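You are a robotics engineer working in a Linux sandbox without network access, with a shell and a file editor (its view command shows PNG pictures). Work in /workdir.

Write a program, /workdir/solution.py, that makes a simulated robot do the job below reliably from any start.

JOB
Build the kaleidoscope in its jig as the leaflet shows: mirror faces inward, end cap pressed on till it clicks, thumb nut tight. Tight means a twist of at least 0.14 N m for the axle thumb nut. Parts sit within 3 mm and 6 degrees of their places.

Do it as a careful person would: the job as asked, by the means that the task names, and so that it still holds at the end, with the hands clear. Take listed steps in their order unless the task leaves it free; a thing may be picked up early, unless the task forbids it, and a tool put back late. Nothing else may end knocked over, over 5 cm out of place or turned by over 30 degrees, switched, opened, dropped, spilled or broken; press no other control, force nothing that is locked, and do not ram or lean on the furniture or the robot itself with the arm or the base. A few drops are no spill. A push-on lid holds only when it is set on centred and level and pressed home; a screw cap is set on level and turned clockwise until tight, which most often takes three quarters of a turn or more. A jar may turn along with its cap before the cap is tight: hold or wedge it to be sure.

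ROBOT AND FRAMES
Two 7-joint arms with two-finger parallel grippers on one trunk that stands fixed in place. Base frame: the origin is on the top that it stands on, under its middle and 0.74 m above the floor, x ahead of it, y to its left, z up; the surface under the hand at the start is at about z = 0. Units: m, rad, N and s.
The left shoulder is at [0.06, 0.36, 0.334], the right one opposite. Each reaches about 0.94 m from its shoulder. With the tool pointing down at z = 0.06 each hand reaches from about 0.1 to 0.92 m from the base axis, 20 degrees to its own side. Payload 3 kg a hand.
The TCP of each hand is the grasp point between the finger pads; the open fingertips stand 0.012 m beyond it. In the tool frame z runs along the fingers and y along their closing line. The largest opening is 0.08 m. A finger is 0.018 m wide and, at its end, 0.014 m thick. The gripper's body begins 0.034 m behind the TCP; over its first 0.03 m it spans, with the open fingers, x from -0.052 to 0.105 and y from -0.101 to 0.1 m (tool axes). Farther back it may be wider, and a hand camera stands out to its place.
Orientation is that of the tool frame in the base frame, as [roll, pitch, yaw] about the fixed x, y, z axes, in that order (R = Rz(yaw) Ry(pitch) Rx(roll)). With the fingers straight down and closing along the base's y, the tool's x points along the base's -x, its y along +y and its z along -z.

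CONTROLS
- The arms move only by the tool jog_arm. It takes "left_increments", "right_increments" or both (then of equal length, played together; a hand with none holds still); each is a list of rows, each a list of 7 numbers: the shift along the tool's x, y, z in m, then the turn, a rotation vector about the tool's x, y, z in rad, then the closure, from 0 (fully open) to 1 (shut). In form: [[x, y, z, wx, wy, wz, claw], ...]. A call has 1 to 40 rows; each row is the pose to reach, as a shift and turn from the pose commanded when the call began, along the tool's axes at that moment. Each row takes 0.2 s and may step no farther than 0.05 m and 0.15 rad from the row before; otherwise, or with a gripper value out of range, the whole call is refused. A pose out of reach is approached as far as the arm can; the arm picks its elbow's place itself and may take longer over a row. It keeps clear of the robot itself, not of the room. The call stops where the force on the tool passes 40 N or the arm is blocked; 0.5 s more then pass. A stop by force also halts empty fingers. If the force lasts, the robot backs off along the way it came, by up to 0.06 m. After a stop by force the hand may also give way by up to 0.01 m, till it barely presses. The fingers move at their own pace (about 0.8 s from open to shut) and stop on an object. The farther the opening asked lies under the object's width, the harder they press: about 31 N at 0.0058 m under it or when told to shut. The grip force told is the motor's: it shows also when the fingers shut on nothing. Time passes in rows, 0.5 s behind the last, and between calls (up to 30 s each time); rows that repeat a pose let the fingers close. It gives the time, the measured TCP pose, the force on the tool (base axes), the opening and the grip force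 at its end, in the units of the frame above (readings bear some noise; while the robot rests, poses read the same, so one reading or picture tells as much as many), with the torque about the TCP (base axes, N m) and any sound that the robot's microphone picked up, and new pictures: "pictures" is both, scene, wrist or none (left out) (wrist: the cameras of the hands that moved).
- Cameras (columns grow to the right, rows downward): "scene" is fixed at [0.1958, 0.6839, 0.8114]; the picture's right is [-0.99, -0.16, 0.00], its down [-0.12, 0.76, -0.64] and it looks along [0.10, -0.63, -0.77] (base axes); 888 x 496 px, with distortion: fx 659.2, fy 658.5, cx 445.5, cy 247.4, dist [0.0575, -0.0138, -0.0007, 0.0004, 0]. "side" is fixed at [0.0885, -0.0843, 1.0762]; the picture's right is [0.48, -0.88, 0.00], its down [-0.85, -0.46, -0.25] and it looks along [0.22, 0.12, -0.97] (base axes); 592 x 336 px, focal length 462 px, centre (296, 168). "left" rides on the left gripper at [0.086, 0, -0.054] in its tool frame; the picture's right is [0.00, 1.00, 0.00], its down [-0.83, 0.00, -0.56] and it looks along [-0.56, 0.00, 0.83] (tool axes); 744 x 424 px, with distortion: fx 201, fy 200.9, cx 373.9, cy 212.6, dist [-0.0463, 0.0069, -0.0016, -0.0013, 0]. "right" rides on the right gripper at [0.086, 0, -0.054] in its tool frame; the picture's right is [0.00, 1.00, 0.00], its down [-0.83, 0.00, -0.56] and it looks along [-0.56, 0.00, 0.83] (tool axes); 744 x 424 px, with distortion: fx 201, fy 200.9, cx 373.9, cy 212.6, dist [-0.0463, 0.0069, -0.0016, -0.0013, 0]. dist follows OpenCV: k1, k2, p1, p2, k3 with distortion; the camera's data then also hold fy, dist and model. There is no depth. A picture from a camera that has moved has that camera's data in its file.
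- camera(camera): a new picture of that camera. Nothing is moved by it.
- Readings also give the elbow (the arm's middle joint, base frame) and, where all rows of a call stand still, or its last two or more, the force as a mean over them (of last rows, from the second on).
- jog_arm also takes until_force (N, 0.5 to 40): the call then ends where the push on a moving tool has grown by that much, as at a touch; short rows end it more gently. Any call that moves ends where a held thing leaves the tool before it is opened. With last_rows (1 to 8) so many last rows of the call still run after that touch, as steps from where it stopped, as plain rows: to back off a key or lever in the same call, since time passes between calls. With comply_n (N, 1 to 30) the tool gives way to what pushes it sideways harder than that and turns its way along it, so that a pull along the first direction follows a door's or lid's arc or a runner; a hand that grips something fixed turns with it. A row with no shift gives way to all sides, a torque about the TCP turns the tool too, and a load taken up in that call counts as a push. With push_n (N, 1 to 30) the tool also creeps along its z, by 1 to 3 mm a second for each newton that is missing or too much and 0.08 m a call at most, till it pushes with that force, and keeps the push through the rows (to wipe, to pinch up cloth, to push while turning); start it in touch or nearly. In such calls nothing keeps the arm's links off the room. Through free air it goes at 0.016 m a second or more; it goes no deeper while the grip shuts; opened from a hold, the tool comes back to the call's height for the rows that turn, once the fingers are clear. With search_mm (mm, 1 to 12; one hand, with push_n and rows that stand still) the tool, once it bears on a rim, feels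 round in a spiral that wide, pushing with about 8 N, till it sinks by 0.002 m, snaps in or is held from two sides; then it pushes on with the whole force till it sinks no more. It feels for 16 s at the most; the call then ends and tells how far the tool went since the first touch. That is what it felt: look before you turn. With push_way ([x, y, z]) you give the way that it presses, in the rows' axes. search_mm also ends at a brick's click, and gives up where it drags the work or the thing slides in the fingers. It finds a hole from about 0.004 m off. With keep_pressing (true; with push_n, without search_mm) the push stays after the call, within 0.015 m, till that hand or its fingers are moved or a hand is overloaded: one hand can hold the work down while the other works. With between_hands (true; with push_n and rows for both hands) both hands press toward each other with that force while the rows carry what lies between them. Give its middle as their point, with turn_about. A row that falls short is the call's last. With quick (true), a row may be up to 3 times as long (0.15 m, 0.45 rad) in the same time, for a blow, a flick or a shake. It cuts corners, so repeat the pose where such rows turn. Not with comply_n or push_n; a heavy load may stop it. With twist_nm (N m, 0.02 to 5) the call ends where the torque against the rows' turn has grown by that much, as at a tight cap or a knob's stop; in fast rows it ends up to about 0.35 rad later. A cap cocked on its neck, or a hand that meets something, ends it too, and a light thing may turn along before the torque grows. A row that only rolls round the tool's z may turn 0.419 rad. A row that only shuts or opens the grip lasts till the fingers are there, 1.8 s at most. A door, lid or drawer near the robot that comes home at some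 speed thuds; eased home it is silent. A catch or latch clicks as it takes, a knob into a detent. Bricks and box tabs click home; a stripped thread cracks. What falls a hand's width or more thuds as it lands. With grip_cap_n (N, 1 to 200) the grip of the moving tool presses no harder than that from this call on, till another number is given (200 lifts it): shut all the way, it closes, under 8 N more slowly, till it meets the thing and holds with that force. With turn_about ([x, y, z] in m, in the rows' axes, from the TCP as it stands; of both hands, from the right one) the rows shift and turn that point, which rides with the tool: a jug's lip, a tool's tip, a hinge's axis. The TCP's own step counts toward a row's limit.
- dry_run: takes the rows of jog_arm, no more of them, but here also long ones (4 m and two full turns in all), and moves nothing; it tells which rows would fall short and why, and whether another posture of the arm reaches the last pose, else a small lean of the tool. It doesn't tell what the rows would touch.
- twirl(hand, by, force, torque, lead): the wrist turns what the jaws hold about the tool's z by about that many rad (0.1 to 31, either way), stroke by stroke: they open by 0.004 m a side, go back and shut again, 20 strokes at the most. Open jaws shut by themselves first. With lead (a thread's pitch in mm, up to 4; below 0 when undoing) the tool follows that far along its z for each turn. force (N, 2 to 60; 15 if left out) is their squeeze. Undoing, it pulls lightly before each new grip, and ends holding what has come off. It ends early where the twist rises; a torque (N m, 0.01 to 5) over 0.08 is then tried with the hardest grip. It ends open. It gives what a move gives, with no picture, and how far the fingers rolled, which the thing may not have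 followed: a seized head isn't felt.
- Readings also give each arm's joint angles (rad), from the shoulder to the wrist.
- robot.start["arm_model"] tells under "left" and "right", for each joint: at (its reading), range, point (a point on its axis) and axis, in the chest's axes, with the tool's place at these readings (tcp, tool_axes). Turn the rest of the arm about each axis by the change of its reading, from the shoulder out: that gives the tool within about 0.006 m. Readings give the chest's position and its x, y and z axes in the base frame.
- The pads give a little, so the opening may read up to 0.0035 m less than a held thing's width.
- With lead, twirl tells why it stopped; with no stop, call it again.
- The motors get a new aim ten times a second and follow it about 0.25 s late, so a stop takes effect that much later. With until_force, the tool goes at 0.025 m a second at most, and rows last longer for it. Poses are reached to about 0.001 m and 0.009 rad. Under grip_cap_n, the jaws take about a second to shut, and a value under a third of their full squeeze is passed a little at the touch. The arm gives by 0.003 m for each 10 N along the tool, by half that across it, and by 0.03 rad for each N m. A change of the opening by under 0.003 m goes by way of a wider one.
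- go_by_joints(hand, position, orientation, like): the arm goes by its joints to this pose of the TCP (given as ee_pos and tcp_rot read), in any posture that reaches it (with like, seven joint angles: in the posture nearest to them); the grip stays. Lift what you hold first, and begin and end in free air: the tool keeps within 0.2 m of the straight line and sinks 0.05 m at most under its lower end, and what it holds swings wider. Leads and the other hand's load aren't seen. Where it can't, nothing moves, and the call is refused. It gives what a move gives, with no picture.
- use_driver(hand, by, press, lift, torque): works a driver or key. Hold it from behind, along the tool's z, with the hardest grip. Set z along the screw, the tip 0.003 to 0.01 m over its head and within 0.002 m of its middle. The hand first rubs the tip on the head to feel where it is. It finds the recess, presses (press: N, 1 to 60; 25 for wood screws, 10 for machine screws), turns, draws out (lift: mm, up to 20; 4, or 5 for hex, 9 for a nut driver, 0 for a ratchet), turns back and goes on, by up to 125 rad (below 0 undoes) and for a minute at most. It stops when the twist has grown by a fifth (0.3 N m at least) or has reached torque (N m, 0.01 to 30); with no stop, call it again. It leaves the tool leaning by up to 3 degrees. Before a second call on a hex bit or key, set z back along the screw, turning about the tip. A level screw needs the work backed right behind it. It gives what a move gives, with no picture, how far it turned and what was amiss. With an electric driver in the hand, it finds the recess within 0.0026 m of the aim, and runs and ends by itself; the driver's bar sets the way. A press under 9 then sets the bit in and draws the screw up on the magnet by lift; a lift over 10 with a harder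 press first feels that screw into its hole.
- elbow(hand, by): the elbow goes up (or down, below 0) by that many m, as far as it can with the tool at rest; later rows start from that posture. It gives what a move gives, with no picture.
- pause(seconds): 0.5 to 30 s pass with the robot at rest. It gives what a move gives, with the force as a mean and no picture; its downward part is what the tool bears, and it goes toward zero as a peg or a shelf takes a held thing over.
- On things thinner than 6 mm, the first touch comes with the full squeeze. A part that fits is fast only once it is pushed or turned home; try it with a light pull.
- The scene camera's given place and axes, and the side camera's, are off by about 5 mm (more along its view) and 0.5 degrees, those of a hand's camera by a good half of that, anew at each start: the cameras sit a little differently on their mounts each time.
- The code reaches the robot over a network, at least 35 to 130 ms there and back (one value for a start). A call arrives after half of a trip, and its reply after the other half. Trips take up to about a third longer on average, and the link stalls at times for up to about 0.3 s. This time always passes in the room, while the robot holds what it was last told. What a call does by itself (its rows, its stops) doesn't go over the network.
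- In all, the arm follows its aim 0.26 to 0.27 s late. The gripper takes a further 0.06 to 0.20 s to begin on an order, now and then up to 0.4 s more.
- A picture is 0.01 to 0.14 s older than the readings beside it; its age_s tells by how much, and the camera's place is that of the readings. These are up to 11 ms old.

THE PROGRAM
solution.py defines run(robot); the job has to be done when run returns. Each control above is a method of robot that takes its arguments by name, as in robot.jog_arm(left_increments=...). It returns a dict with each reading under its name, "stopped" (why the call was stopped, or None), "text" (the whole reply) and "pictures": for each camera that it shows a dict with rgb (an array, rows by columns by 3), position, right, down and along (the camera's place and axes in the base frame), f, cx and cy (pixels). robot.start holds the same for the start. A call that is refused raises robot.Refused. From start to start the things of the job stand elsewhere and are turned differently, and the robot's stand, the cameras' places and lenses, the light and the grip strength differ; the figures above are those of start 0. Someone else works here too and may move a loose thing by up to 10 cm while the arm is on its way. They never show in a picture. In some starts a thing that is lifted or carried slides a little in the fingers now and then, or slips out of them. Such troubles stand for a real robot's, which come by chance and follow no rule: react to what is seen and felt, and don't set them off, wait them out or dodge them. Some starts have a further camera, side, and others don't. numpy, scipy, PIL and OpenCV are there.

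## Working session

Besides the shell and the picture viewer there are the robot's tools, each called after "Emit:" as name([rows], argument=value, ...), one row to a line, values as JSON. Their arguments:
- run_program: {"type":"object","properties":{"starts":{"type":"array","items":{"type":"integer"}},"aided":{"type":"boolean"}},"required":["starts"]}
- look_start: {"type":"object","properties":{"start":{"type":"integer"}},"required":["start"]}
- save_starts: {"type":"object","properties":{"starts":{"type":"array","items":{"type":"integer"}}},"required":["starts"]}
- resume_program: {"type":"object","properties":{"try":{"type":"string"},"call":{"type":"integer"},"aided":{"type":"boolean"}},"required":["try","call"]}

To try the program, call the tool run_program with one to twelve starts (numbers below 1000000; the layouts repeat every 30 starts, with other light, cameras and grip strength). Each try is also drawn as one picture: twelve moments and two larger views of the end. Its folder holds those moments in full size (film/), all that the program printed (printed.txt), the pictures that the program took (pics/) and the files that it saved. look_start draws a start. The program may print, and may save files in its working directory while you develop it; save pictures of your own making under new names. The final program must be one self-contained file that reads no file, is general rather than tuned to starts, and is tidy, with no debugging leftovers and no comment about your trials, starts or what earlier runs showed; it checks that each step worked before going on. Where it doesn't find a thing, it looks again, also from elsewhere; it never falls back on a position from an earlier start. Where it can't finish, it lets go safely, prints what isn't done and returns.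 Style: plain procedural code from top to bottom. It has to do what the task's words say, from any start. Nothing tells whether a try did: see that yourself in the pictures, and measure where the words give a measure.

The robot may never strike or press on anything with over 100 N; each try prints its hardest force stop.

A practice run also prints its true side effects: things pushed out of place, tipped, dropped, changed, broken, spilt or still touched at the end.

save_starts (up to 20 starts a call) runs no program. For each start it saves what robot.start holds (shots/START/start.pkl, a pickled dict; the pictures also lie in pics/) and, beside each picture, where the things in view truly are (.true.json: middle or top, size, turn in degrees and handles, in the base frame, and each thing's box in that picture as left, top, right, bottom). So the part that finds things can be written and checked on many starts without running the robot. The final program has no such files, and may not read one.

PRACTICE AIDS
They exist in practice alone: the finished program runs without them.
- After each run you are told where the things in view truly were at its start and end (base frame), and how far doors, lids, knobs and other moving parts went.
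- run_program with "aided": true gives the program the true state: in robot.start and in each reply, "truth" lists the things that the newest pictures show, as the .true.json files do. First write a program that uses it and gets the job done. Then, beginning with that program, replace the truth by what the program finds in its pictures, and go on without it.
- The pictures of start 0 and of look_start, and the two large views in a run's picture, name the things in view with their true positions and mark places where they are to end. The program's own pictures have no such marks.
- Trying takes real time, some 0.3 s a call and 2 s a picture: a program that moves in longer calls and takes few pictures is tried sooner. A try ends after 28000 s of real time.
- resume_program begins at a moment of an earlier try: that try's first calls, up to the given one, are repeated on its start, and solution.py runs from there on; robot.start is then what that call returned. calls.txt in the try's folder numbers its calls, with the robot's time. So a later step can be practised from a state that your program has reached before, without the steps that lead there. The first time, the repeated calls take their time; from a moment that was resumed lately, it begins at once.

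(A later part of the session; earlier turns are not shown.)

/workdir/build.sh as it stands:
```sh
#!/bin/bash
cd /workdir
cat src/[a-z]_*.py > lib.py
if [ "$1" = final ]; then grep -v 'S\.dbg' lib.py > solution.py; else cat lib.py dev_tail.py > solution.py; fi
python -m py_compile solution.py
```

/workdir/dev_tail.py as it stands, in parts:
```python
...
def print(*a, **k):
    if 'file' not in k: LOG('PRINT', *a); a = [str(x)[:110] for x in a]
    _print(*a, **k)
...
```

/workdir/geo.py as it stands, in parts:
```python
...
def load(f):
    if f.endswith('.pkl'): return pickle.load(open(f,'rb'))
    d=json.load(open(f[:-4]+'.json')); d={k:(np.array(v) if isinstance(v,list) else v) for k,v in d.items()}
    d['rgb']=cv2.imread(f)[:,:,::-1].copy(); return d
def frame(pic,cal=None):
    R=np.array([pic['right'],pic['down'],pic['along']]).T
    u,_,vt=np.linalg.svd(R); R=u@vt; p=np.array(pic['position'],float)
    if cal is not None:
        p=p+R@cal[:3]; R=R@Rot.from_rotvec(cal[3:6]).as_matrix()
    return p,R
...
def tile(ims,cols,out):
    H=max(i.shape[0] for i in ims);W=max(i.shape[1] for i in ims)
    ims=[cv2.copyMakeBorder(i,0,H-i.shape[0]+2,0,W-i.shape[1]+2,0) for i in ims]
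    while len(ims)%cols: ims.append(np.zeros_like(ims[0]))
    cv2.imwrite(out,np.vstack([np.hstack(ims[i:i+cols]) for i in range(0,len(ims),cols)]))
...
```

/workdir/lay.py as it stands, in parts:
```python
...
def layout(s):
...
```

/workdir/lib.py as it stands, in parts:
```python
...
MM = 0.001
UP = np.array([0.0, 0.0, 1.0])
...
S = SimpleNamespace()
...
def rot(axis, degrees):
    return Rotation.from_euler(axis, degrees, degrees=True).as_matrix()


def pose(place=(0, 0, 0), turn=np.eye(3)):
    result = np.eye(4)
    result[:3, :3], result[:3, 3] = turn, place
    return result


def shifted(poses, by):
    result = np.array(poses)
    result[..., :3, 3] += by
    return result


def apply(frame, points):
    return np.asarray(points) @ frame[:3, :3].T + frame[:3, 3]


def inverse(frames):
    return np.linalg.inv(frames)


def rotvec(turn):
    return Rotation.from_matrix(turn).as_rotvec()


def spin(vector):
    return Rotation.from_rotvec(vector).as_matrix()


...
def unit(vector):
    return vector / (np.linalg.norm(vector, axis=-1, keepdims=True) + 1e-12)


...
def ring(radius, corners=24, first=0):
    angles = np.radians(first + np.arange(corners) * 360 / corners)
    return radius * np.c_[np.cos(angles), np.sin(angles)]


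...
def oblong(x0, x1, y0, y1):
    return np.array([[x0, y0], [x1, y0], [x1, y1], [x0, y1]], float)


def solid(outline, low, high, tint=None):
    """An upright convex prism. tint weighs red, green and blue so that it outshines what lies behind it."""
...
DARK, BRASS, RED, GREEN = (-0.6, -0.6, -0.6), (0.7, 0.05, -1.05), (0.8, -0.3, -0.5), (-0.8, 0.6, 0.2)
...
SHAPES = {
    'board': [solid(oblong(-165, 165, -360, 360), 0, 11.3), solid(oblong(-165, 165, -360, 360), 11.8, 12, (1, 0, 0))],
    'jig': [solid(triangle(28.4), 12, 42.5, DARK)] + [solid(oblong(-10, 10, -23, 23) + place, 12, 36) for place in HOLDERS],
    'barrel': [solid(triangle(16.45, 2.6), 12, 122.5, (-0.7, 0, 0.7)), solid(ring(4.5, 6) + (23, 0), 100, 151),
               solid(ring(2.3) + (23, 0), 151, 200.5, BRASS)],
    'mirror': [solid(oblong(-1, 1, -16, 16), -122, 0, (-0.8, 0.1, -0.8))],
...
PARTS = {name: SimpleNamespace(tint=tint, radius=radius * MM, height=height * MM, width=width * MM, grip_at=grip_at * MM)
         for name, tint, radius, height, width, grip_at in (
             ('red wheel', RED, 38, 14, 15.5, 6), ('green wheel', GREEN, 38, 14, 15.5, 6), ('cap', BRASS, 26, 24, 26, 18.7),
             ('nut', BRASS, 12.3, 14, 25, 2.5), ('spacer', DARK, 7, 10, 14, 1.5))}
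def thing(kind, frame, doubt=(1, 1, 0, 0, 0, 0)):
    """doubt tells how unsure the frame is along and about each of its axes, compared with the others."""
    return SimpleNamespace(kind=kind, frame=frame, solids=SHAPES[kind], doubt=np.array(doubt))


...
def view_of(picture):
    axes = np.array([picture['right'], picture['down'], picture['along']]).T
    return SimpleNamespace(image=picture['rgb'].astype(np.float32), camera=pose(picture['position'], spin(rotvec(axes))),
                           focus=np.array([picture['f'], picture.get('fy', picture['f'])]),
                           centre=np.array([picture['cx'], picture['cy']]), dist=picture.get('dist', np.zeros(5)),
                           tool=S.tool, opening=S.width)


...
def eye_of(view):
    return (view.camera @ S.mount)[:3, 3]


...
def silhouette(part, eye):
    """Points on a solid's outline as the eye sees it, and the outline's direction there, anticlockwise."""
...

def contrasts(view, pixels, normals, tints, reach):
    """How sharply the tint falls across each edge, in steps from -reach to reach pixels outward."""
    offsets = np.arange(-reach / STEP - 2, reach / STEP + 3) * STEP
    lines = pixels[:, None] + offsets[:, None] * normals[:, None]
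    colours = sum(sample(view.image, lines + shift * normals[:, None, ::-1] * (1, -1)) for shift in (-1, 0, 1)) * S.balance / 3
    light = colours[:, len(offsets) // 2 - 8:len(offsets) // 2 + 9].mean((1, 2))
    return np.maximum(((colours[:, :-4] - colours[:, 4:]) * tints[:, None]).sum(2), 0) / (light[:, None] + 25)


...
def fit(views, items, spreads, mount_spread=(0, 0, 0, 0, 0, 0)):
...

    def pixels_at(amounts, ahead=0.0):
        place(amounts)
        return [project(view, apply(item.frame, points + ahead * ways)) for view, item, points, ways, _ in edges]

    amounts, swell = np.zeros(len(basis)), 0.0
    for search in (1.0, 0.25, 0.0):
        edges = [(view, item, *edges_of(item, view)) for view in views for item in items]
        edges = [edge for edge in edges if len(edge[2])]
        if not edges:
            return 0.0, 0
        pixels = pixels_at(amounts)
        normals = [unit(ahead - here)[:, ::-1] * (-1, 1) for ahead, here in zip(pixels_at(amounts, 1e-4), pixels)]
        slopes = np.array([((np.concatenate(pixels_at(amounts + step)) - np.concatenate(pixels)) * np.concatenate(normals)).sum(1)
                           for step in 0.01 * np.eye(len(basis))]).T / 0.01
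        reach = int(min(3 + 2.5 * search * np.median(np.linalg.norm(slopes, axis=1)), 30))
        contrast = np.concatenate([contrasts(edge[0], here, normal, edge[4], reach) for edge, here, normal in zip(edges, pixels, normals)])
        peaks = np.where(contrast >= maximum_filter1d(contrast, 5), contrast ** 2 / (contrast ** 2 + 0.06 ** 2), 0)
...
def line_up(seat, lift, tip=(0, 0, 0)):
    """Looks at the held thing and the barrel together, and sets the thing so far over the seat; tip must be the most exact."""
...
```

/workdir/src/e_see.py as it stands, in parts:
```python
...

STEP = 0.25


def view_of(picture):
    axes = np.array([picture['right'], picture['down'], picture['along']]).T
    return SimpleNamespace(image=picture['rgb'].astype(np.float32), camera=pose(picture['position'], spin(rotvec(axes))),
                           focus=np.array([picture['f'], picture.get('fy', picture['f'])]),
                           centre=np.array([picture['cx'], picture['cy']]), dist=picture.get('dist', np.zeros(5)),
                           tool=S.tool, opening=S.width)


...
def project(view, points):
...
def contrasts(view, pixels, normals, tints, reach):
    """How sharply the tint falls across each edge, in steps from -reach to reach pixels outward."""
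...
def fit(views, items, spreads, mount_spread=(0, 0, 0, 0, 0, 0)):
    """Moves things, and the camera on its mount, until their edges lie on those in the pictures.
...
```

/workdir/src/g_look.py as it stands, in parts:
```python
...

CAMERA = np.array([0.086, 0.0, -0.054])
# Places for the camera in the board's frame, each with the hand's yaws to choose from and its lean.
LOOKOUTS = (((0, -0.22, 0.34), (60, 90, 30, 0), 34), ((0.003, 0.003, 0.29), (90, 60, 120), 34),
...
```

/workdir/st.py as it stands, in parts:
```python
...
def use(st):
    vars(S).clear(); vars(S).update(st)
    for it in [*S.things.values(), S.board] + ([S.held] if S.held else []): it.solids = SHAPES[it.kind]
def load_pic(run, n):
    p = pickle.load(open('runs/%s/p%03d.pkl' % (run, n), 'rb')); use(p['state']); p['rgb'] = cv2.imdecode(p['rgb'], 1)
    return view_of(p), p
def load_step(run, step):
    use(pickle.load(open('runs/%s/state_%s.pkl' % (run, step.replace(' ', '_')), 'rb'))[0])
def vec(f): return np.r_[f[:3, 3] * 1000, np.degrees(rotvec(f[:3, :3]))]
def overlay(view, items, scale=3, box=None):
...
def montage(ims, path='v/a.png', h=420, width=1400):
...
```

```bash
cd /workdir && cat > q4.py <<'E'
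from st import *
import glob
from lay import layout
for s in (1,2,3,4,5,6,7,9,10,11,12,13):
  run='032_start%d'%s
  A=[];y=[];T=[];Q=[]
  for n in range(1,len(glob.glob('runs/%s/p*.pkl'%run))+1):
    view,p=load_pic(run,n)
    A.append(np.c_[view.tool[:3,:3],np.eye(3)]); y.append((view.camera-view.tool)[:3,3]*1000); T.append(view.tool[:3,3]); Q.append(S.q)
  A=np.concatenate(A);y=np.concatenate(y)
  x=np.linalg.lstsq(A,y,rcond=None)[0]; r=(y-A@x).reshape(-1,3)
  B=layout(s)[0]
  print(s,x,'res',r.std(0),'board err',(S.board.frame[:2,3]-B[:2].round(2))*1000)
  if s==12:
    for a,b,c in zip(r[:25],T,Q): print('   ',a,b*1000,c)
E
python q4.py
```

```text
1 [ 86.22  -0.01 -54.12   0.66  -0.43   0.42] res [0.12 0.18 0.15] board err [ 0.04 -0.48]
2 [ 86.21   0.03 -54.13   0.32  -0.69   0.38] res [0.19 0.19 0.16] board err [ 0.15 -1.08]
3 [ 86.25  -0.04 -54.21   0.67  -0.44   0.28] res [0.18 0.17 0.21] board err [-0.07 -0.72]
4 [ 86.14  -0.   -54.13  -0.29   0.74   0.4 ] res [0.17 0.19 0.15] board err [-0.43  0.09]
5 [ 86.22  -0.02 -54.19   0.65  -0.46   0.38] res [0.23 0.19 0.16] board err [ 0.4  -0.05]
6 [ 86.24  -0.01 -54.19   0.09  -0.82   0.39] res [0.17 0.19 0.2 ] board err [-0.4  -0.44]
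7 [ 86.22   0.02 -54.19  -0.23  -0.53   0.24] res [0.17 0.16 0.2 ] board err [-0.53  0.73]
9 [ 86.12  -0.14 -53.74   0.55   0.29   0.83] res [0.13 0.14 0.2 ] board err [0.69 0.02]
10 [ 86.21  -0.02 -54.06  -0.61   0.57   0.46] res [0.18 0.11 0.19] board err [-0.35  0.7 ]
11 [ 86.22  -0.01 -54.34  -0.04   0.72   0.18] res [0.18 0.16 0.21] board err [-0.2   0.77]
12 [ 85.73  -0.04 -53.35  -0.85  -0.15   0.61] res [0.18 0.16 0.16] board err [-0.66  0.09]
    [ 0.22 -0.13  0.08] [390.3 -49.5 377.2] [ 0.41 -0.02  0.19  1.95  0.33  1.71  0.56]
    [-0.07  0.06  0.2 ] [ 387.3 -266.9  247.2] [ 0.35 -0.21  0.1   2.52 -0.31  1.35 -0.46]
    [ 0.16 -0.06  0.05] [369.8 -37.9 196.8] [ 0.76  0.17  0.18  2.2  -0.38  1.29 -0.42]
    [-0.08  0.3  -0.09] [ 367.8 -221.9  279.6] [ 0.83 -0.76 -0.34  2.92 -0.7   0.86 -1.8 ]
    [ 0.12 -0.14 -0.05] [342.   51.2 280.4] [ 0.83 -0.21  0.16  2.57 -0.69  0.44 -1.92]
    [0.02 0.28 0.24] [366.2 -83.2 245.9] [ 0.64 -0.28  0.1   2.62  0.04  0.8  -2.44]
    [ 0.12 -0.17 -0.2 ] [348.   49.9 199.1] [-0.54 -0.45  1.62  2.56 -0.07  0.33 -1.94]
    [-0.35  0.19 -0.2 ] [346.2  49.6 166.3] [-0.68 -0.51  1.79  2.57 -0.06  0.22 -1.89]
    [-0.02 -0.29 -0.14] [380.3 -79.6 263. ] [ 0.08 -0.52  0.77  2.82 -0.09  0.35 -2.21]
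    [0.19 0.17 0.14] [379.  -78.7 184.7] [-0.37 -0.41  1.22  2.85 -0.28  0.08 -1.97]
    [-0.14 -0.11  0.17] [348.3 115.  199. ] [-0.2   0.82  1.29  2.   -0.53  1.14 -1.79]
    [ 0.33  0.09 -0.32] [345. 115. 167.] [-0.17  0.85  1.23  2.02 -0.57  1.07 -1.78]
    [0.03 0.06 0.08] [363.6 -88.8 262.6] [ 0.61 -0.46  0.14  2.83  0.38  0.46 -0.63]
    [ 0.   -0.02  0.07] [365.6 -87.7 257.6] [ 0.62 -0.43  0.12  2.83  0.4   0.44 -0.65]
    [ 0.06 -0.23 -0.13] [364.4 -89.  195.5] [ 0.74 -0.25  0.04  2.87  0.54  0.22 -0.79]
    [-0.12 -0.1  -0.22] [348.3 179.6 199.2] [ 0.29  0.6   0.83  1.8  -0.15  1.09 -2.01]
    [-0.37  0.16  0.08] [347.7 180.2 167.4] [ 0.31  0.65  0.8   1.82 -0.18  1.02 -2.  ]
    [-0.03  0.23 -0.03] [364.9 -69.1 264.5] [-0.33 -0.58  1.18  2.5   0.23  0.99  1.68]
    [-0.01 -0.22  0.07] [364.2 -71.5 259. ] [-0.33 -0.58  1.18  2.51  0.23  0.98  1.67]
    [ 0.15 -0.26 -0.13] [364.5 -70.1 196.8] [-0.5  -0.52  1.41  2.58  0.25  0.78  1.71]
    [ 0.12 -0.02  0.07] [402.  102.7 105. ] [ 1.05  0.4  -0.1   2.35  0.1   0.04  0.01]
    [-0.4   0.22  0.07] [402.5 102.   73.3] [ 1.02  0.49 -0.07  2.33  0.11 -0.02  0.  ]
    [0.31 0.11 0.17] [368.3 -82.1 245.2] [ 0.61 -0.38  0.15  2.82 -0.27  0.39  0.72]
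    [-0.2  -0.07  0.18] [367.6 -81.  195.3] [ 0.49 -0.23  0.23  2.85 -0.41  0.22  0.84]
    [-0.17 -0.36 -0.04] [370.4 -79.3 199.3] [ 0.45 -0.24  0.28  2.84 -0.43  0.21  0.87]
13 [ 86.26   0.05 -54.46  -0.46  -0.58   0.12] res [0.18 0.19 0.19] board err [-0.94 -0.7 ]
```

```bash
cd /workdir && python - <<'E'
import re
p='src/e_see.py'; s=open(p).read()
s=s.replace("""STEP = 0.25
""","""STEP = 0.25
CAMERA = np.array([0.086, 0.0, -0.054])
""")
s=s.replace("camera=pose(picture['position'], spin(rotvec(axes))),","camera=pose(apply(S.tool, CAMERA), spin(rotvec(axes))),")
open(p,'w').write(s)
p='src/g_look.py'; s=open(p).read()
s=s.replace("CAMERA = np.array([0.086, 0.0, -0.054])\n","")
open(p,'w').write(s)
E
./build.sh; cat > q3.py <<'E'
from st import *
import glob,os,pickle
runs=['032_start%d'%s for s in (1,2,3,4,5,6,7,9,10,11,12,13)]+['030_start0']
def segs(g,side,w):
    a,z0,z1,y1,y2=g
    P=np.array([(a,w*(side+3.5),z1),(a,w*(side+y1-1),z1),(a,w*(side+y1),z1-1),(a,w*(side+y1),z0+3),(a-3,w*(side+y2),z0),(-a+3,w*(side+y2),z0),(-a,w*(side+y2-1),z0),(-a,w*(side+3.5),z0)])*MM
    return P.reshape(4,2,3)
g0=np.array([8.75,-8.75,8.75,9.5,9])
out={}
for run in runs:
    views=[load_pic(run,n)[0] for n in range(1,7)]
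    load_step(run,'mirror 1'); m0=S.mount.copy()
    fixtures = [S.board, S.things['jig'], S.things['barrel']]
    fit(views, fixtures, [(1, 1, 0, 0, 0, 0.2)] * 3, (2, 2, 2, 0.3, 0.3, 0.3))
    out[run]=(S.mount,[f.frame for f in fixtures])
    rows=[]
    for n,view in enumerate(views):
        for w in (1,-1):
            sg=segs(g0,view.opening/2/MM,w)
            mid=project(view,apply(view.tool,[(0,w*(view.opening/2+.006),0)]))[0]
            for k,(A,B) in enumerate(sg):
                px=project(view,apply(view.tool,A+np.linspace(0,1,8)[:,None]*(B-A)))
                nrm=unit(px[-1]-px[0])[::-1]*(-1,1); nrm*=np.sign(nrm@(px.mean(0)-mid))
                c=contrasts(view,px,np.tile(nrm,(8,1)),np.tile(DARK,(8,1)),8).mean(0)
                i=c.argmax()
                if 0<i<len(c)-1 and c[i]>.15:
                    d=(i+.5*(c[i-1]-c[i+1])/(c[i-1]-2*c[i]+c[i+1]))*STEP-8
                    rows.append((n,w,k,d,c[i]))
    r=np.array(rows)
    print(run[4:],' '.join('%5.2f(%.2f)'%(np.median(r[(r[:,1]==w)&(r[:,2]==k),3]),np.std(r[(r[:,1]==w)&(r[:,2]==k),3])) for w in (1,-1) for k in range(4)),vec(inverse(m0)@S.mount)[:3],vec(S.board.frame)[:2])
pickle.dump(out,open('mounts.pkl','wb'))
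E
python q3.py 2>/dev/null
```

```text
start1  0.04(0.45)  0.09(0.18) -5.61(0.23) -5.51(0.87)  0.31(0.37) -0.93(0.09) -6.85(0.30) -5.47(0.44) [ 0.12 -0.26 -0.55] [369.33 -80.01]
start2  0.95(0.30)  0.82(0.18) -6.09(0.19) -6.64(0.32)  0.53(0.29) -0.18(0.18) -7.01(0.22) -6.08(0.56) [ 0.2  -0.19 -0.69] [369.95 -30.36]
start3  0.71(0.51)  1.00(0.38) -5.67(0.65) -6.37(0.38)  0.34(0.43)  0.28(0.34) -6.09(0.43) -6.30(0.54) [-0.31 -0.6  -0.9 ] [ 369.31 -130.21]
start4  0.82(0.31)  0.88(0.13) -5.72(0.36) -6.06(0.27)  0.52(0.16)  0.16(0.22) -6.54(0.15) -5.93(0.29) [-0.25 -0.16 -0.65] [369.9   19.42]
start5  0.49(0.23)  0.26(0.12) -5.52(0.27) -5.04(0.25)  0.14(0.23)  0.34(0.17) -5.00(0.16) -5.04(2.73) [-0.26 -0.49 -1.69] [ 319.87 -129.69]
start6  0.18(0.47) -0.06(0.32) -5.81(0.19) -5.36(4.07) -0.13(0.45) -1.48(0.16) -7.04(0.16) -5.23(0.56) [ 0.35  0.06 -0.62] [369.49 -79.45]
start7  0.10(0.29)  0.75(0.40) -5.39(0.55) -5.22(0.33) -0.25(0.35)  0.40(0.45) -5.16(0.50) -5.26(0.37) [ 0.44 -0.24 -0.81] [ 369.62 -128.8 ]
start9  0.38(0.47)  0.76(0.09) -5.14(0.30) -4.77(0.35)  0.19(0.23)  0.82(0.14) -4.78(0.17) -4.77(3.37) [-0.44 -0.05 -0.76] [370.21 -80.2 ]
start10  0.36(0.23)  0.42(0.15) -5.78(0.16) -5.90(0.25)  0.37(0.30) -0.04(0.12) -6.09(0.24) -5.54(3.04) [ 0.04 -0.09 -0.75] [320.21  20.22]
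start11  0.34(0.19)  0.56(0.14) -5.07(0.29) -4.93(0.35)  0.22(0.21)  0.32(0.18) -5.22(0.18) -5.02(0.40) [-0.42 -0.13 -1.25] [320.06  70.2 ]
start12 -0.25(0.17) -0.90(0.24) -5.58(0.16) -4.67(2.92) -0.42(0.32) -0.58(0.19) -5.37(0.33) -4.53(1.71) [-0.39  0.08 -0.  ] [370.19 -79.65]
start13  0.39(0.48)  0.95(0.26) -5.55(0.39) -5.53(0.43)  0.41(0.36) -0.30(0.20) -6.70(0.43) -5.79(0.51) [-0.16  0.15 -0.59] [ 369.29 -129.89]
start0  0.73(0.67)  0.87(0.20) -4.85(0.14) -5.46(0.13)  0.47(0.55) -0.68(0.18) -6.01(0.24) -5.37(0.15) [ 0.22 -0.07 -0.63] [319.79  70.13]
```

```bash
cd /workdir && python - <<'E'
p='src/e_see.py'; s=open(p).read()
s=s.replace('''def contrasts(view''','''def pad_edges(view):
    """The same for the faces that the black finger pads turn to the camera, in the tool frame."""
    side = view.opening / 2 / MM
    outlines = [silhouette(solid(oblong(-8.75, 8.75, y, y + 9.6), -4, 9.1), CAMERA) for y in (side, -side - 9.6)]
    points, ways = map(np.concatenate, zip(*outlines))
    keep = (points[:, 0] > 0.0087) & (np.abs(points[:, 1]) > (side + 3) * MM)
    return points[keep], ways[keep], np.tile(DARK, (keep.sum(), 1))


def contrasts(view''')
s=s.replace('''        edges = [edge for edge in edges if len(edge[2])]
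''','''        if any(mount_spread):
            edges += [(view, SimpleNamespace(frame=view.tool), *pad_edges(view)) for view in views]
        edges = [edge for edge in edges if len(edge[2])]
''')
open(p,'w').write(s)
E
./build.sh; cat > q5.py <<'E'
from st import *
import lib,glob,os,pickle,re
runs=['032_start%d'%s for s in (1,2,3,4,5,6,7,9,10,11,12,13)]+['030_start0']
old=pickle.load(open('mounts.pkl','rb')); out={}
for run in runs:
    views=[load_pic(run,n)[0] for n in range(1,7)]
    load_step(run,'mirror 1'); S.mount=old[run][0]
    fixtures = [S.board, S.things['jig'], S.things['barrel']]
    fit(views, fixtures, [(1, 1, 0, 0, 0, 0.2)] * 3, (2, 2, 2, 0.3, 0.3, 0.3))
    new=S.mount; out[run]=(S.mount,[f.frame for f in fixtures]); b0=S.things['barrel'].frame
    log=open('runs/%s/log.txt'%run).read()
    pics=[int(n) for n in re.findall(r'> line_up.*\n +\d+ PIC (\d+)',log)]
    res=[]
    for m in (old[run][0],new):
        r=[]
        for n in pics:
            view,p=load_pic(run,n); S.mount=m; b=S.things['barrel']; b.frame=b0
            sh,c=fit([view],[b],[(1,1,0,0,0,.3)])
            if sh>.7 and c>35: r.append(vec(b.frame)[:2])
        res.append(np.array(r))
    print(run[4:],len(res[0]),'dm',vec(inverse(old[run][0])@new)[:3],'survey',vec(b0)[:2],*[('mean',r.mean(0),'std',r.std(0)) for r in res if len(r)])
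pickle.dump(out,open('mounts2.pkl','wb'))
E
python q5.py 2>&1 | sed "s/array//g; s/[()',]//g"
```

```text
start1 7 dm [-0.21 -0.29 -0.21] survey [369.72 -79.78] mean [370.07 -80.08] std [0.76 0.38] mean [369.96 -80.23] std [0.84 0.39]
start2 8 dm [-0.24 -0.01 -0.06] survey [370.21 -29.8 ] mean [370.26 -29.53] std [0.44 0.19] mean [370.28 -29.7 ] std [0.49 0.25]
start3 10 dm [-0.15 -0.12  0.08] survey [ 370.04 -129.74] mean [ 370.12 -130.35] std [0.72 0.55] mean [ 370.1  -130.38] std [0.74 0.57]
start4 7 dm [-0.15  0.11  0.07] survey [369.97  20.16] mean [370.26  19.4 ] std [0.43 0.23] mean [370.3   19.37] std [0.4  0.28]
start5 5 dm [ 0.02 -0.15  0.26] survey [ 320.14 -129.55] mean [ 319.89 -129.5 ] std [0.5  0.21] mean [ 319.94 -129.49] std [0.54 0.2 ]
start6 9 dm [-0.3  -0.51 -0.41] survey [369.96 -79.79] mean [370.29 -79.61] std [0.19 0.33] mean [370.48 -79.51] std [0.33 0.43]
start7 7 dm [-0.09 -0.12  0.33] survey [ 370.17 -129.11] mean [ 369.86 -129.28] std [0.47 0.57] mean [ 370.07 -129.33] std [0.63 0.87]
start9 0 dm [-0.   -0.1   0.35] survey [370.59 -79.73]
start10 7 dm [-0.06 -0.2   0.04] survey [320.32  20.36] mean [320.7   20.91] std [0.26 0.43] mean [320.74  20.89] std [0.31 0.42]
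start11 7 dm [-0.04 -0.18  0.15] survey [320.18  70.27] mean [319.31  70.39] std [0.68 0.27] mean [319.26  70.43] std [0.73 0.43]
start12 8 dm [ 0.08 -0.68 -0.26] survey [370.04 -79.47] mean [369.88 -79.62] std [1.1  0.95] mean [369.95 -79.57] std [0.95 0.71]
start13 12 dm [-0.26 -0.14 -0.01] survey [ 369.83 -129.96] mean [ 370.26 -129.94] std [0.24 0.2 ] mean [ 370.35 -130.03] std [0.29 0.12]
start0 3 dm [-0.35 -0.23 -0.15] survey [320.04  70.05] mean [320.48  70.23] std [0.35 0.12] mean [320.54  70.08] std [0.27 0.18]
```

```bash
cd /workdir && cat > q6.py <<'E'
from st import *
import lib,glob,os,pickle,re
new=pickle.load(open('mounts2.pkl','rb'))
for run in ('032_start12','032_start1','032_start3'):
    log=open('runs/%s/log.txt'%run).read()
    pics=[int(n) for n in re.findall(r'> line_up.*\n +\d+ PIC (\d+)',log)]
    ims=[]
    for n in pics:
        view,p=load_pic(run,n); S.mount=new[run][0]; b=S.things['barrel']; b.frame=new[run][1][2]
        sh,c=fit([view],[b],[(1,1,0,0,0,.3)])
        d=(b.frame[:3,3]-new[run][1][2][:3,3])*1000
        print(run,n,S.held.kind,'%.2f %d'%(sh,c),vec(b.frame)[[0,1,5]],'in tool axes',view.tool[:3,:3].T@d,'toolx',view.tool[:3,0])
        if run=='032_start12': ims.append(overlay(view,[b],4))
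    if ims: montage(ims,h=380)
E
python q6.py
```

```text
032_start12 9 mirror 0.84 44 [370.58 -79.03   0.  ] in tool axes [ 0.46 -0.44  0.27] toolx [ 0.86 -0.01  0.5 ]
032_start12 13 mirror 0.89 82 [371.08 -78.97  -0.38] in tool axes [-0.89 -0.65  0.32] toolx [-0.47 -0.82 -0.34]
032_start12 14 mirror 0.91 85 [370.82 -79.13  -0.31] in tool axes [-0.64 -0.52  0.23] toolx [-0.46 -0.82 -0.34]
032_start12 18 mirror 0.97 52 [369.21 -80.94  -0.45] in tool axes [-0.83 -1.45  0.3 ] toolx [-0.46  0.82 -0.34]
032_start12 19 mirror 0.93 85 [369.29 -80.37   0.33] in tool axes [-0.39 -1.1   0.14] toolx [-0.47  0.81 -0.34]
032_start12 23 cap 0.92 86 [369.92 -79.74  -0.24] in tool axes [ 0.17 -0.24 -0.06] toolx [-0.91 -0.24 -0.34]
032_start12 24 cap 0.93 113 [370.57 -79.57  -0.02] in tool axes [-0.46 -0.24  0.16] toolx [-0.91 -0.25 -0.34]
032_start12 32 red wheel 0.90 49 [368.09 -78.78  -0.28] in tool axes [-1.96 -0.67  0.  ] toolx [ 1.   -0.01 -0.  ]
032_start12 36 spacer 0.31 38 [369.99 -78.98  -0.29] in tool axes [-0.4  -0.27 -0.  ] toolx [ 0.64 -0.77  0.  ]
032_start12 40 green wheel 1.00 20 [371.78 -80.21  -0.24] in tool axes [-1.14 -1.52 -0.  ] toolx [-0.86 -0.5  -0.  ]
032_start12 41 green wheel 1.00 21 [371.46 -80.08  -0.25] in tool axes [-0.92 -1.24  0.01] toolx [-0.86 -0.5  -0.02]
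032_start1 9 mirror 0.79 46 [370.45 -80.19  -0.1 ] in tool axes [0.64 0.41 0.36] toolx [ 0.87 -0.    0.5 ]
032_start1 13 mirror 0.96 56 [370.33 -80.12  -0.13] in tool axes [-0.01 -0.7   0.  ] toolx [-0.47 -0.81 -0.34]
032_start1 14 mirror 0.94 85 [370.47 -80.22  -0.51] in tool axes [ 0.   -0.87 -0.01] toolx [-0.47 -0.81 -0.35]
032_start1 18 mirror 0.99 54 [369.29 -79.89  -0.18] in tool axes [ 0.11 -0.42 -0.04] toolx [-0.46  0.82 -0.34]
032_start1 26 cap 0.91 91 [368.9  -80.88  -0.18] in tool axes [ 1.01 -0.85 -0.37] toolx [-0.91 -0.24 -0.34]
032_start1 27 cap 0.96 114 [368.96 -80.68  -0.11] in tool axes [ 0.91 -0.67 -0.34] toolx [-0.91 -0.24 -0.34]
032_start1 31 red wheel 0.83 40 [371.29 -79.66  -0.91] in tool axes [-1.49  0.52 -0.  ] toolx [-0.97  0.25  0.  ]
032_start3 9 mirror 0.84 44 [ 370.53 -130.03   -0.04] in tool axes [0.42 0.29 0.25] toolx [0.87 0.   0.5 ]
032_start3 10 mirror 0.89 46 [ 370.92 -129.99    0.08] in tool axes [0.76 0.25 0.45] toolx [0.86 0.01 0.5 ]
032_start3 11 mirror 0.90 47 [ 370.88 -129.69   -0.04] in tool axes [ 0.73 -0.03  0.41] toolx [0.87 0.02 0.5 ]
032_start3 15 mirror 0.88 85 [ 370.38 -131.12   -0.73] in tool axes [ 0.97 -0.97 -0.35] toolx [-0.46 -0.82 -0.34]
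032_start3 19 mirror 0.95 54 [ 369.43 -130.91   -0.12] in tool axes [-0.67 -1.12  0.24] toolx [-0.47  0.81 -0.34]
032_start3 20 mirror 0.95 56 [ 369.48 -130.59   -0.07] in tool axes [-0.42 -0.91  0.16] toolx [-0.47  0.81 -0.36]
032_start3 21 mirror 0.95 84 [ 369.86 -130.23    0.68] in tool axes [-0.31 -0.4   0.12] toolx [-0.47  0.81 -0.36]
032_start3 25 cap 0.89 91 [ 369.28 -131.11   -0.07] in tool axes [ 1.04 -1.11 -0.38] toolx [-0.9  -0.26 -0.35]
032_start3 26 cap 0.89 113 [ 369.01 -130.77    0.06] in tool axes [ 1.21 -0.69 -0.42] toolx [-0.9  -0.27 -0.33]
032_start3 30 red wheel 0.75 38 [ 371.2  -129.39   -0.62] in tool axes [-1.04  0.62  0.  ] toolx [-0.97  0.25 -0.  ]
```

View /workdir/v/a.png

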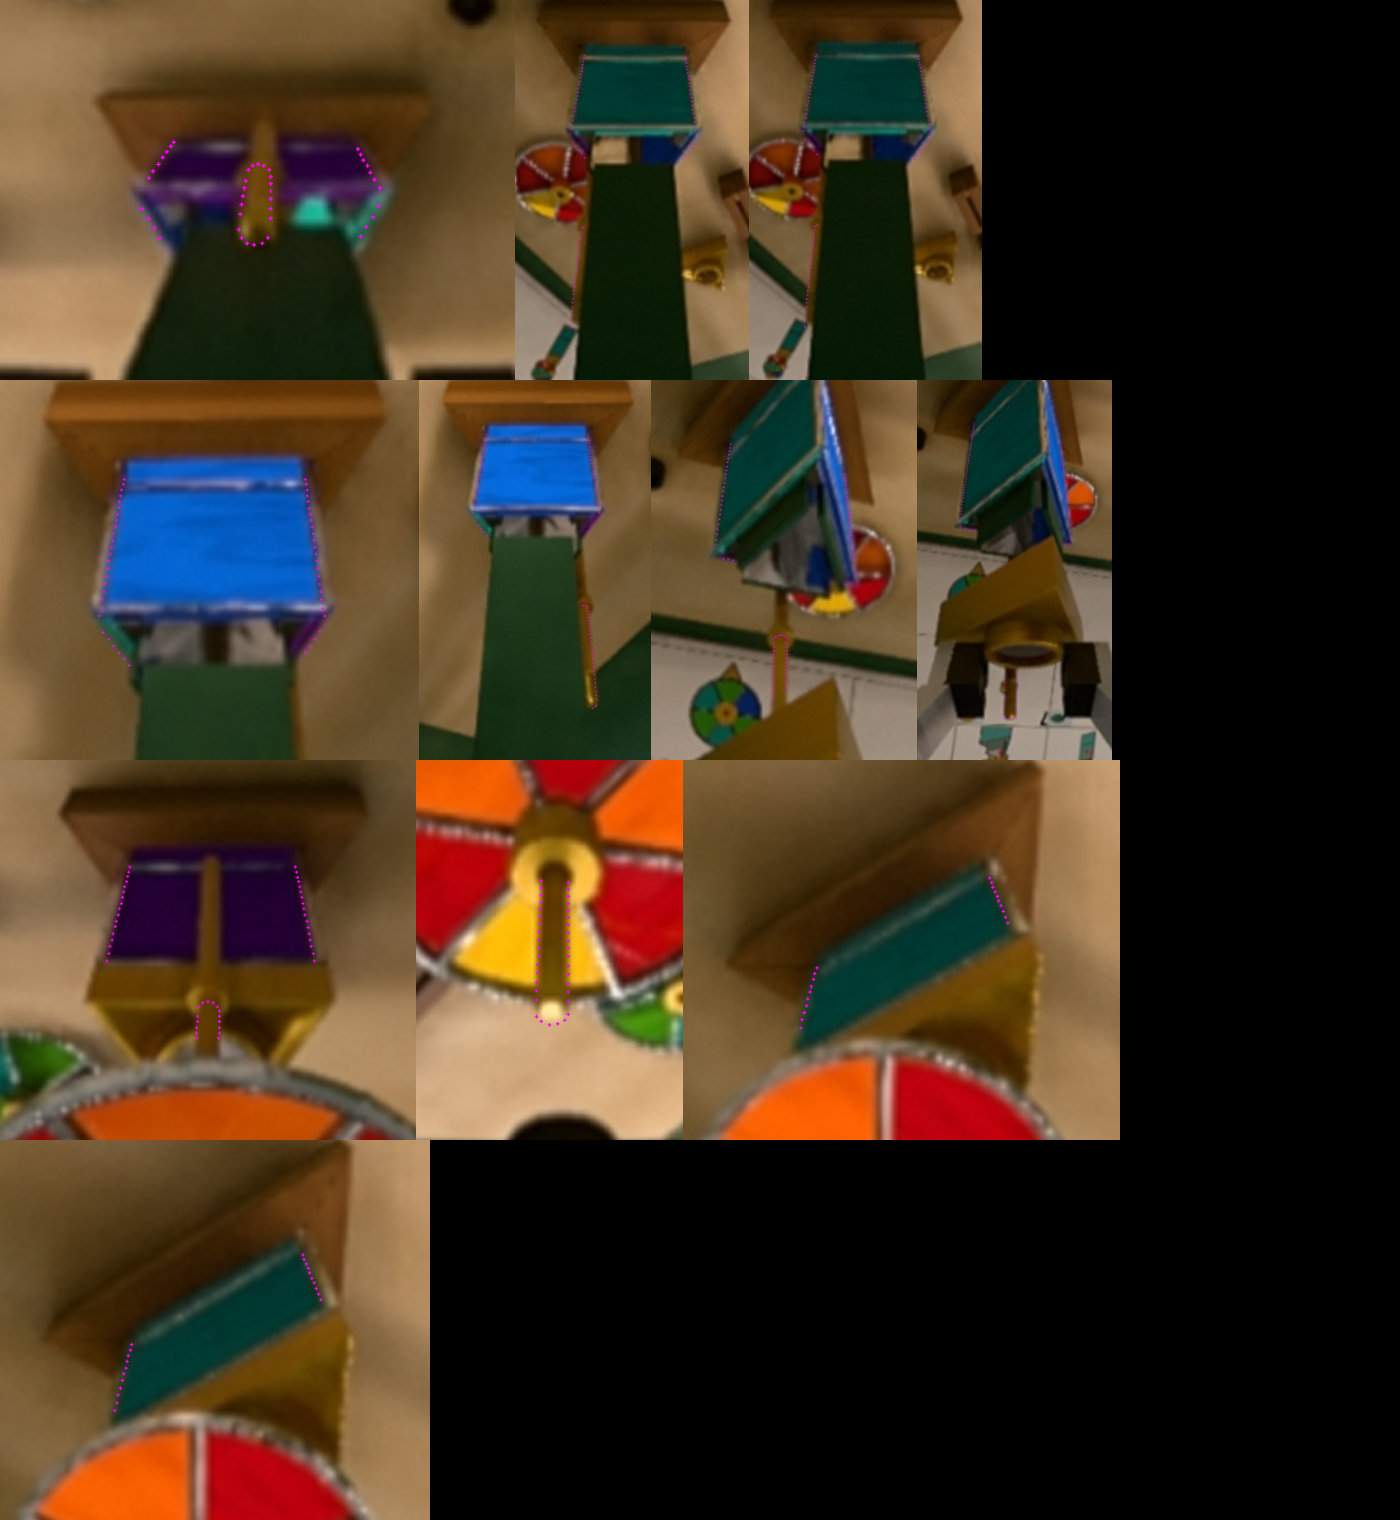

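```bash
cd /workdir && cat > bench.py <<'E'
from st import *
import lib,glob,pickle,copy
WORD={'red wheel':'red','green wheel':'green','cap':'cap','nut':'nut','spacer':'spacer'}
def cases(name,mounts=pickle.load(open('mounts2.pkl','rb'))):
    out=[]
    for run in mounts:
        for n in range(1,len(glob.glob('runs/%s/p*.pkl'%run))+1):
            p=pickle.load(open('runs/%s/p%03d.pkl'%(run,n),'rb'))
            t=[t for t in p['truth'] or [] if WORD[name] in t['name']]
            if not t or t[0]['tilt']>1: continue
            t=t[0]; c=np.array(t['centre'])
            held=bool(p['state']['held']) and p['state']['held'].kind==name
            d=np.linalg.norm(c-p['position'])
            out.append((run,n,held,d,t))
    return out
def truth_frame(name,t):
    c=np.array(t['centre']); R=rot('z',t['yaw']+90)
    if name=='cap': c=c+R@[.0083,0,0]
    z=c[2]-PARTS[name].height/2
    if abs(z-.012)<.001: z=.012
    return pose((c[0],c[1],z),R)
MOUNTS=pickle.load(open('mounts2.pkl','rb'))
_cache={}
def setup(run,n,name,t):
    if (run,n) not in _cache:
        p=pickle.load(open('runs/%s/p%03d.pkl'%(run,n),'rb')); _cache[run,n]=p
        if n<=6: st=pickle.load(open('runs/%s/state_mirror_1.pkl'%run,'rb'))[0]; p['state'].update(board=st['board'],things=st['things'],balance=st['balance'])
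    p=dict(_cache[run,n]); use(p['state']); p['rgb']=cv2.imdecode(p['rgb'],1); view=view_of(p); S.mount=MOUNTS[run][0]
    S.things=dict(S.things); S.things.pop(name,None)
    if S.held and S.held.kind==name: S.held=None
    return view,thing(name,truth_frame(name,t),(1,1,0,0,0,3*(name=='cap')))
def score(name,cs,size=2,verbose=False):
    rng=np.random.default_rng(0); rows=[]
    for run,n,held,d,t in cs:
        view,it=setup(run,n,name,t); f=it.frame
        it.frame=shifted(f,np.r_[rng.normal(size=2)*size*.7*MM,0])
        sh,c=fit([view],[it],[size*it.doubt])
        e=(it.frame-f)[:3,3]*1000; away=unit((f[:3,3]-eye_of(view))*(1,1,0))
        if c>=12: rows.append((sh,e@away,e@np.cross(UP,away),c))
        if verbose and c>=12 and (sh<.7 or np.linalg.norm(e)>1.3): print('  ',run,n,'%.2f'%d,np.array(rows[-1]))
    r=np.array(rows)
    return 'n%d share %.2f min5%% %.2f | along %.2f±%.2f across %.2f±%.2f max %.1f'%(len(r),r[:,0].mean(),np.percentile(r[:,0],5),r[:,1].mean(),r[:,1].std(),r[:,2].mean(),r[:,2].std(),np.abs(r[:,1:3]).max())
if __name__=='__main__':
    allc={name:cases(name) for name in PARTS}; pickle.dump(allc,open('cases.pkl','wb'))
    for name,cs in allc.items():
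        print(name,'near ',score(name,[c for c in cs if not c[2] and c[3]<.19 and c[4]['centre'][2]<.05]))
        print(name,'far  ',score(name,[c for c in cs if not c[2] and c[1]<=6 and c[3]<.42]))
        print(name,'held ',score(name,[c for c in cs if c[2]]))
E
time python bench.py
```

```text
red wheel near  n21 share 0.89 min5% 0.74 | along 0.43±0.59 across -0.20±0.14 max 2.4
red wheel far   n37 share 0.94 min5% 0.79 | along 0.53±0.46 across 0.25±0.43 max 1.4
red wheel held  n7 share 0.87 min5% 0.79 | along 0.31±0.43 across -0.02±0.16 max 1.1
green wheel near  n28 share 0.73 min5% 0.58 | along -0.01±0.86 across 0.14±0.42 max 2.2
green wheel far   n41 share 0.82 min5% 0.67 | along 0.58±0.81 across 0.16±0.81 max 2.6
green wheel held  n5 share 0.80 min5% 0.68 | along 0.77±0.61 across -0.01±0.28 max 1.6
cap near  n27 share 0.95 min5% 0.86 | along 0.11±0.41 across -0.11±0.52 max 1.2
cap far   n43 share 0.96 min5% 0.86 | along 0.52±0.77 across 0.21±0.99 max 2.7
cap held  n20 share 0.95 min5% 0.84 | along 0.72±0.47 across -0.06±0.41 max 1.4
nut near  n30 share 0.79 min5% 0.48 | along 0.24±0.41 across -0.05±0.32 max 1.0
nut far   n44 share 0.98 min5% 0.88 | along 0.11±0.57 across 0.02±0.35 max 1.5
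nut held  n4 share 0.93 min5% 0.84 | along 1.44±0.45 across 0.06±0.35 max 2.1
spacer near  n20 share 1.00 min5% 1.00 | along 0.27±0.38 across 0.02±0.19 max 1.2
spacer far   n35 share 1.00 min5% 0.97 | along 0.30±0.38 across 0.12±0.41 max 1.0
spacer held  n11 share 1.00 min5% 0.98 | along 0.61±0.58 across -0.05±0.21 max 1.5
real	0m9.679s
user	0m9.365s
sys	0m0.463s
```

```bash
cd /workdir && cat > q7.py <<'E'
from bench import *
allc=pickle.load(open('cases.pkl','rb'))
def report(tag,name,far=True):
    cs=allc[name]
    print(tag)
    print('   near',score(name,[c for c in cs if not c[2] and c[3]<.19 and c[4]['centre'][2]<.05]))
    if far: print('   far ',score(name,[c for c in cs if not c[2] and c[1]<=6 and c[3]<.42]))
    print('   held',score(name,[c for c in cs if c[2]]))
if __name__=='__main__':
  for name,T in (('green wheel',GREEN),('red wheel',RED)):
    base=SHAPES[name]
    SHAPES[name]=[base[0],solid(ring(35.5),3.2,3.4),solid(ring(7.75),3.4,14,BRASS if T is GREEN else (-.3,1,-.3))]; report(name+' hub only',name,False)
    SHAPES[name]=[base[0],solid(ring(35.5),3.2,3.4),solid(ring(7.75),3.4,14),solid(ring(2.6),14.3,14.35,DARK)]; report(name+' hole only',name,False)
    for tint in ([(-1,.25,.1),(-1,0,0),(-1,.5,.3)] if T is GREEN else [(0,0,-1),(.4,-.2,-.8)]):
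        SHAPES[name]=[base[0],solid(ring(35.5),3.2,3.4,tint),base[2]]; report(name+str(tint),name)
E
time python q7.py
```

```text
green wheel hub only
   near n28 share 0.92 min5% 0.78 | along 0.49±0.25 across 0.09±0.15 max 0.9
   held n5 share 0.88 min5% 0.81 | along 1.38±0.66 across 0.02±0.22 max 2.4
green wheel hole only
   near n27 share 0.97 min5% 0.99 | along 0.03±0.34 across -0.06±0.86 max 4.3
   held n5 share 0.97 min5% 0.92 | along 0.45±0.65 across -0.03±0.30 max 1.5
green wheel(-1, 0.25, 0.1)
   near n28 share 0.95 min5% 0.91 | along 0.38±0.34 across 0.14±0.20 max 1.3
   far  n41 share 0.98 min5% 0.91 | along 0.89±0.60 across 0.01±0.54 max 2.1
   held n5 share 0.77 min5% 0.63 | along 1.01±0.85 across -0.19±0.36 max 2.1
green wheel(-1, 0, 0)
   near n28 share 0.95 min5% 0.92 | along 0.38±0.35 across 0.13±0.21 max 1.3
   far  n41 share 0.98 min5% 0.91 | along 0.91±0.60 across 0.00±0.54 max 2.3
   held n5 share 0.81 min5% 0.68 | along 0.83±1.03 across -0.24±0.35 max 2.1
green wheel(-1, 0.5, 0.3)
   near n28 share 0.91 min5% 0.74 | along 0.29±0.48 across 0.11±0.36 max 1.5
   far  n41 share 0.97 min5% 0.90 | along 0.82±0.58 across 0.06±0.50 max 2.1
   held n5 share 0.77 min5% 0.61 | along 1.20±0.64 across 0.02±0.33 max 1.8
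red wheel hub only
   near n18 share 0.56 min5% 0.44 | along 0.35±0.37 across -0.29±0.25 max 1.1
   held n7 share 0.70 min5% 0.50 | along 0.65±0.60 across -0.29±0.19 max 1.4
red wheel hole only
   near n18 share 1.00 min5% 0.99 | along -0.02±0.35 across -0.21±0.16 max 0.8
   held n7 share 1.00 min5% 1.00 | along -0.21±0.65 across 0.10±0.24 max 1.3
red wheel(0, 0, -1)
   near n21 share 0.96 min5% 0.90 | along 0.71±0.60 across -0.16±0.19 max 2.6
   far  n37 share 0.98 min5% 0.94 | along 0.75±0.66 across 0.16±0.41 max 1.9
   held n7 share 0.84 min5% 0.80 | along 1.10±0.51 across -0.05±0.19 max 1.6
red wheel(0.4, -0.2, -0.8)
   near n21 share 0.96 min5% 0.92 | along 0.70±0.59 across -0.17±0.18 max 2.6
   far  n37 share 0.98 min5% 0.93 | along 0.72±0.63 across 0.17±0.40 max 1.7
   held n7 share 0.87 min5% 0.82 | along 0.93±0.40 across 0.02±0.18 max 1.5
real	0m12.659s
user	0m12.631s
sys	0m0.216s
```

```bash
cd /workdir && cat > q8.py <<'E'
from q7 import *
for name,T,H in (('green wheel',(-1,.25,.1),BRASS),('red wheel',(.4,-.2,-.8),None)):
    base=SHAPES[name]
    for r,z in ((35.5,2.4),(35.0,2.4),(35.0,2.8)):
        SHAPES[name]=[base[0],solid(ring(r),z,z+.2,T),solid(ring(7.75),3.4,14)]; report('%s rim %s %s'%(name,r,z),name)
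    SHAPES[name]=[base[0],solid(ring(35.3),2.6,2.8,T),solid(ring(7.75),2.8,13.8,H),solid(ring(2.6),14.15,14.2,DARK)]; report('%s all'%(name),name)
E
time python q8.py
```

```text
green wheel rim 35.5 2.4
   near n28 share 0.94 min5% 0.89 | along 0.71±0.50 across 0.12±0.22 max 2.1
   far  n41 share 0.98 min5% 0.91 | along 1.29±0.68 across 0.01±0.54 max 2.8
   held n5 share 0.71 min5% 0.55 | along 1.68±0.88 across -0.08±0.91 max 2.4
green wheel rim 35.0 2.4
   near n28 share 0.83 min5% 0.64 | along 0.38±0.70 across -0.07±0.51 max 1.8
   far  n41 share 0.98 min5% 0.90 | along 1.25±0.66 across 0.02±0.55 max 2.8
   held n5 share 0.65 min5% 0.53 | along 0.56±0.57 across -0.40±0.81 max 1.5
green wheel rim 35.0 2.8
   near n28 share 0.86 min5% 0.67 | along 0.24±0.58 across 0.05±0.38 max 1.4
   far  n41 share 0.98 min5% 0.90 | along 1.05±0.62 across 0.02±0.54 max 2.4
   held n5 share 0.66 min5% 0.53 | along 0.66±0.72 across -0.25±0.84 max 1.8
green wheel all
   near n28 share 0.85 min5% 0.73 | along 0.52±0.42 across 0.10±0.23 max 1.8
   far  n41 share 0.96 min5% 0.92 | along 1.05±0.62 across 0.03±0.50 max 2.5
   held n5 share 0.61 min5% 0.54 | along 1.54±0.64 across -0.38±0.84 max 2.5
red wheel rim 35.5 2.4
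   near n21 share 0.95 min5% 0.91 | along 1.28±0.76 across -0.20±0.19 max 3.8
   far  n37 share 0.98 min5% 0.93 | along 1.14±0.72 across 0.18±0.40 max 2.3
   held n7 share 0.76 min5% 0.58 | along 1.49±0.36 across 0.15±0.57 max 2.1
red wheel rim 35.0 2.4
   near n21 share 0.90 min5% 0.61 | along 1.06±0.76 across -0.10±0.46 max 3.7
   far  n37 share 0.98 min5% 0.94 | along 1.10±0.70 across 0.19±0.39 max 2.2
   held n7 share 0.69 min5% 0.61 | along 0.56±0.59 across 0.46±0.58 max 1.2
red wheel rim 35.0 2.8
   near n21 share 0.90 min5% 0.60 | along 0.78±0.68 across -0.08±0.42 max 3.0
   far  n37 share 0.98 min5% 0.93 | along 0.89±0.65 across 0.18±0.40 max 2.0
   held n7 share 0.73 min5% 0.65 | along 0.53±0.60 across 0.36±0.49 max 1.4
red wheel all
   near n21 share 0.92 min5% 0.81 | along 1.05±0.70 across -0.20±0.19 max 3.4
   far  n37 share 0.97 min5% 0.94 | along 0.88±0.68 across 0.18±0.39 max 1.8
   held n7 share 0.78 min5% 0.64 | along 1.37±0.43 across -0.02±0.54 max 2.1
real	0m13.256s
user	0m13.260s
sys	0m0.184s
```

```bash
cd /workdir && cat > q8.py <<'E'
from q7 import *
for name,T,H in (('green wheel',(-1,.25,.1),BRASS),('red wheel',(.4,-.2,-.8),None)):
    base=SHAPES[name]
    for r,z in ((35.5,3.8),(35.8,3.8),(35.8,4.2)):
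        SHAPES[name]=[base[0],solid(ring(r),z,z+.2,T),solid(ring(7.75),3.4,14)]; report('%s rim %s %s'%(name,r,z),name)
    SHAPES[name]=[base[0],solid(ring(35.7),3.9,4.1,T),solid(ring(7.75),4.1,14.2,H),solid(ring(2.6),14.2,14.25,DARK)]; report('%s all'%(name),name)
E
time python q8.py
```

```text
green wheel rim 35.5 3.8
   near n28 share 0.95 min5% 0.92 | along 0.12±0.32 across 0.14±0.19 max 0.7
   far  n41 share 0.98 min5% 0.92 | along 0.58±0.57 across 0.01±0.55 max 1.8
   held n5 share 0.87 min5% 0.76 | along 0.84±0.77 across -0.02±0.22 max 1.9
green wheel rim 35.8 3.8
   near n28 share 0.95 min5% 0.92 | along 0.19±0.32 across 0.15±0.19 max 0.8
   far  n41 share 0.98 min5% 0.92 | along 0.60±0.58 across -0.00±0.54 max 1.9
   held n5 share 0.87 min5% 0.76 | along 1.24±0.48 across -0.05±0.24 max 2.1
green wheel rim 35.8 4.2
   near n28 share 0.95 min5% 0.85 | along -0.00±0.33 across 0.13±0.24 max 0.8
   far  n41 share 0.98 min5% 0.92 | along 0.40±0.57 across -0.01±0.54 max 1.7
   held n5 share 0.87 min5% 0.76 | along 0.87±0.46 across -0.04±0.25 max 1.7
green wheel all
   near n28 share 0.92 min5% 0.86 | along 0.18±0.33 across 0.17±0.19 max 0.7
   far  n41 share 0.97 min5% 0.90 | along 0.52±0.54 across 0.01±0.52 max 1.8
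   held n5 share 0.87 min5% 0.79 | along 0.95±0.48 across -0.04±0.23 max 1.7
red wheel rim 35.5 3.8
   near n21 share 0.96 min5% 0.92 | along 0.26±0.47 across -0.14±0.20 max 1.7
   far  n37 share 0.98 min5% 0.93 | along 0.40±0.59 across 0.17±0.40 max 1.4
   held n7 share 0.87 min5% 0.84 | along 0.32±0.41 across 0.03±0.18 max 0.9
red wheel rim 35.8 3.8
   near n21 share 0.96 min5% 0.92 | along 0.35±0.48 across -0.10±0.28 max 1.8
   far  n37 share 0.98 min5% 0.93 | along 0.42±0.59 across 0.16±0.41 max 1.4
   held n7 share 0.88 min5% 0.84 | along 0.47±0.42 across 0.03±0.18 max 1.0
red wheel rim 35.8 4.2
   near n21 share 0.96 min5% 0.92 | along 0.06±0.41 across -0.08±0.33 max 1.2
   far  n37 share 0.98 min5% 0.93 | along 0.20±0.58 across 0.16±0.41 max 1.4
   held n7 share 0.87 min5% 0.84 | along 0.11±0.44 across 0.07±0.30 max 0.6
red wheel all
   near n21 share 0.96 min5% 0.92 | along 0.24±0.45 across -0.10±0.27 max 1.6
   far  n37 share 0.98 min5% 0.94 | along 0.31±0.58 across 0.17±0.40 max 1.4
   held n7 share 0.88 min5% 0.84 | along 0.29±0.42 across 0.04±0.19 max 0.9
real	0m15.375s
user	0m15.406s
sys	0m0.148s
```

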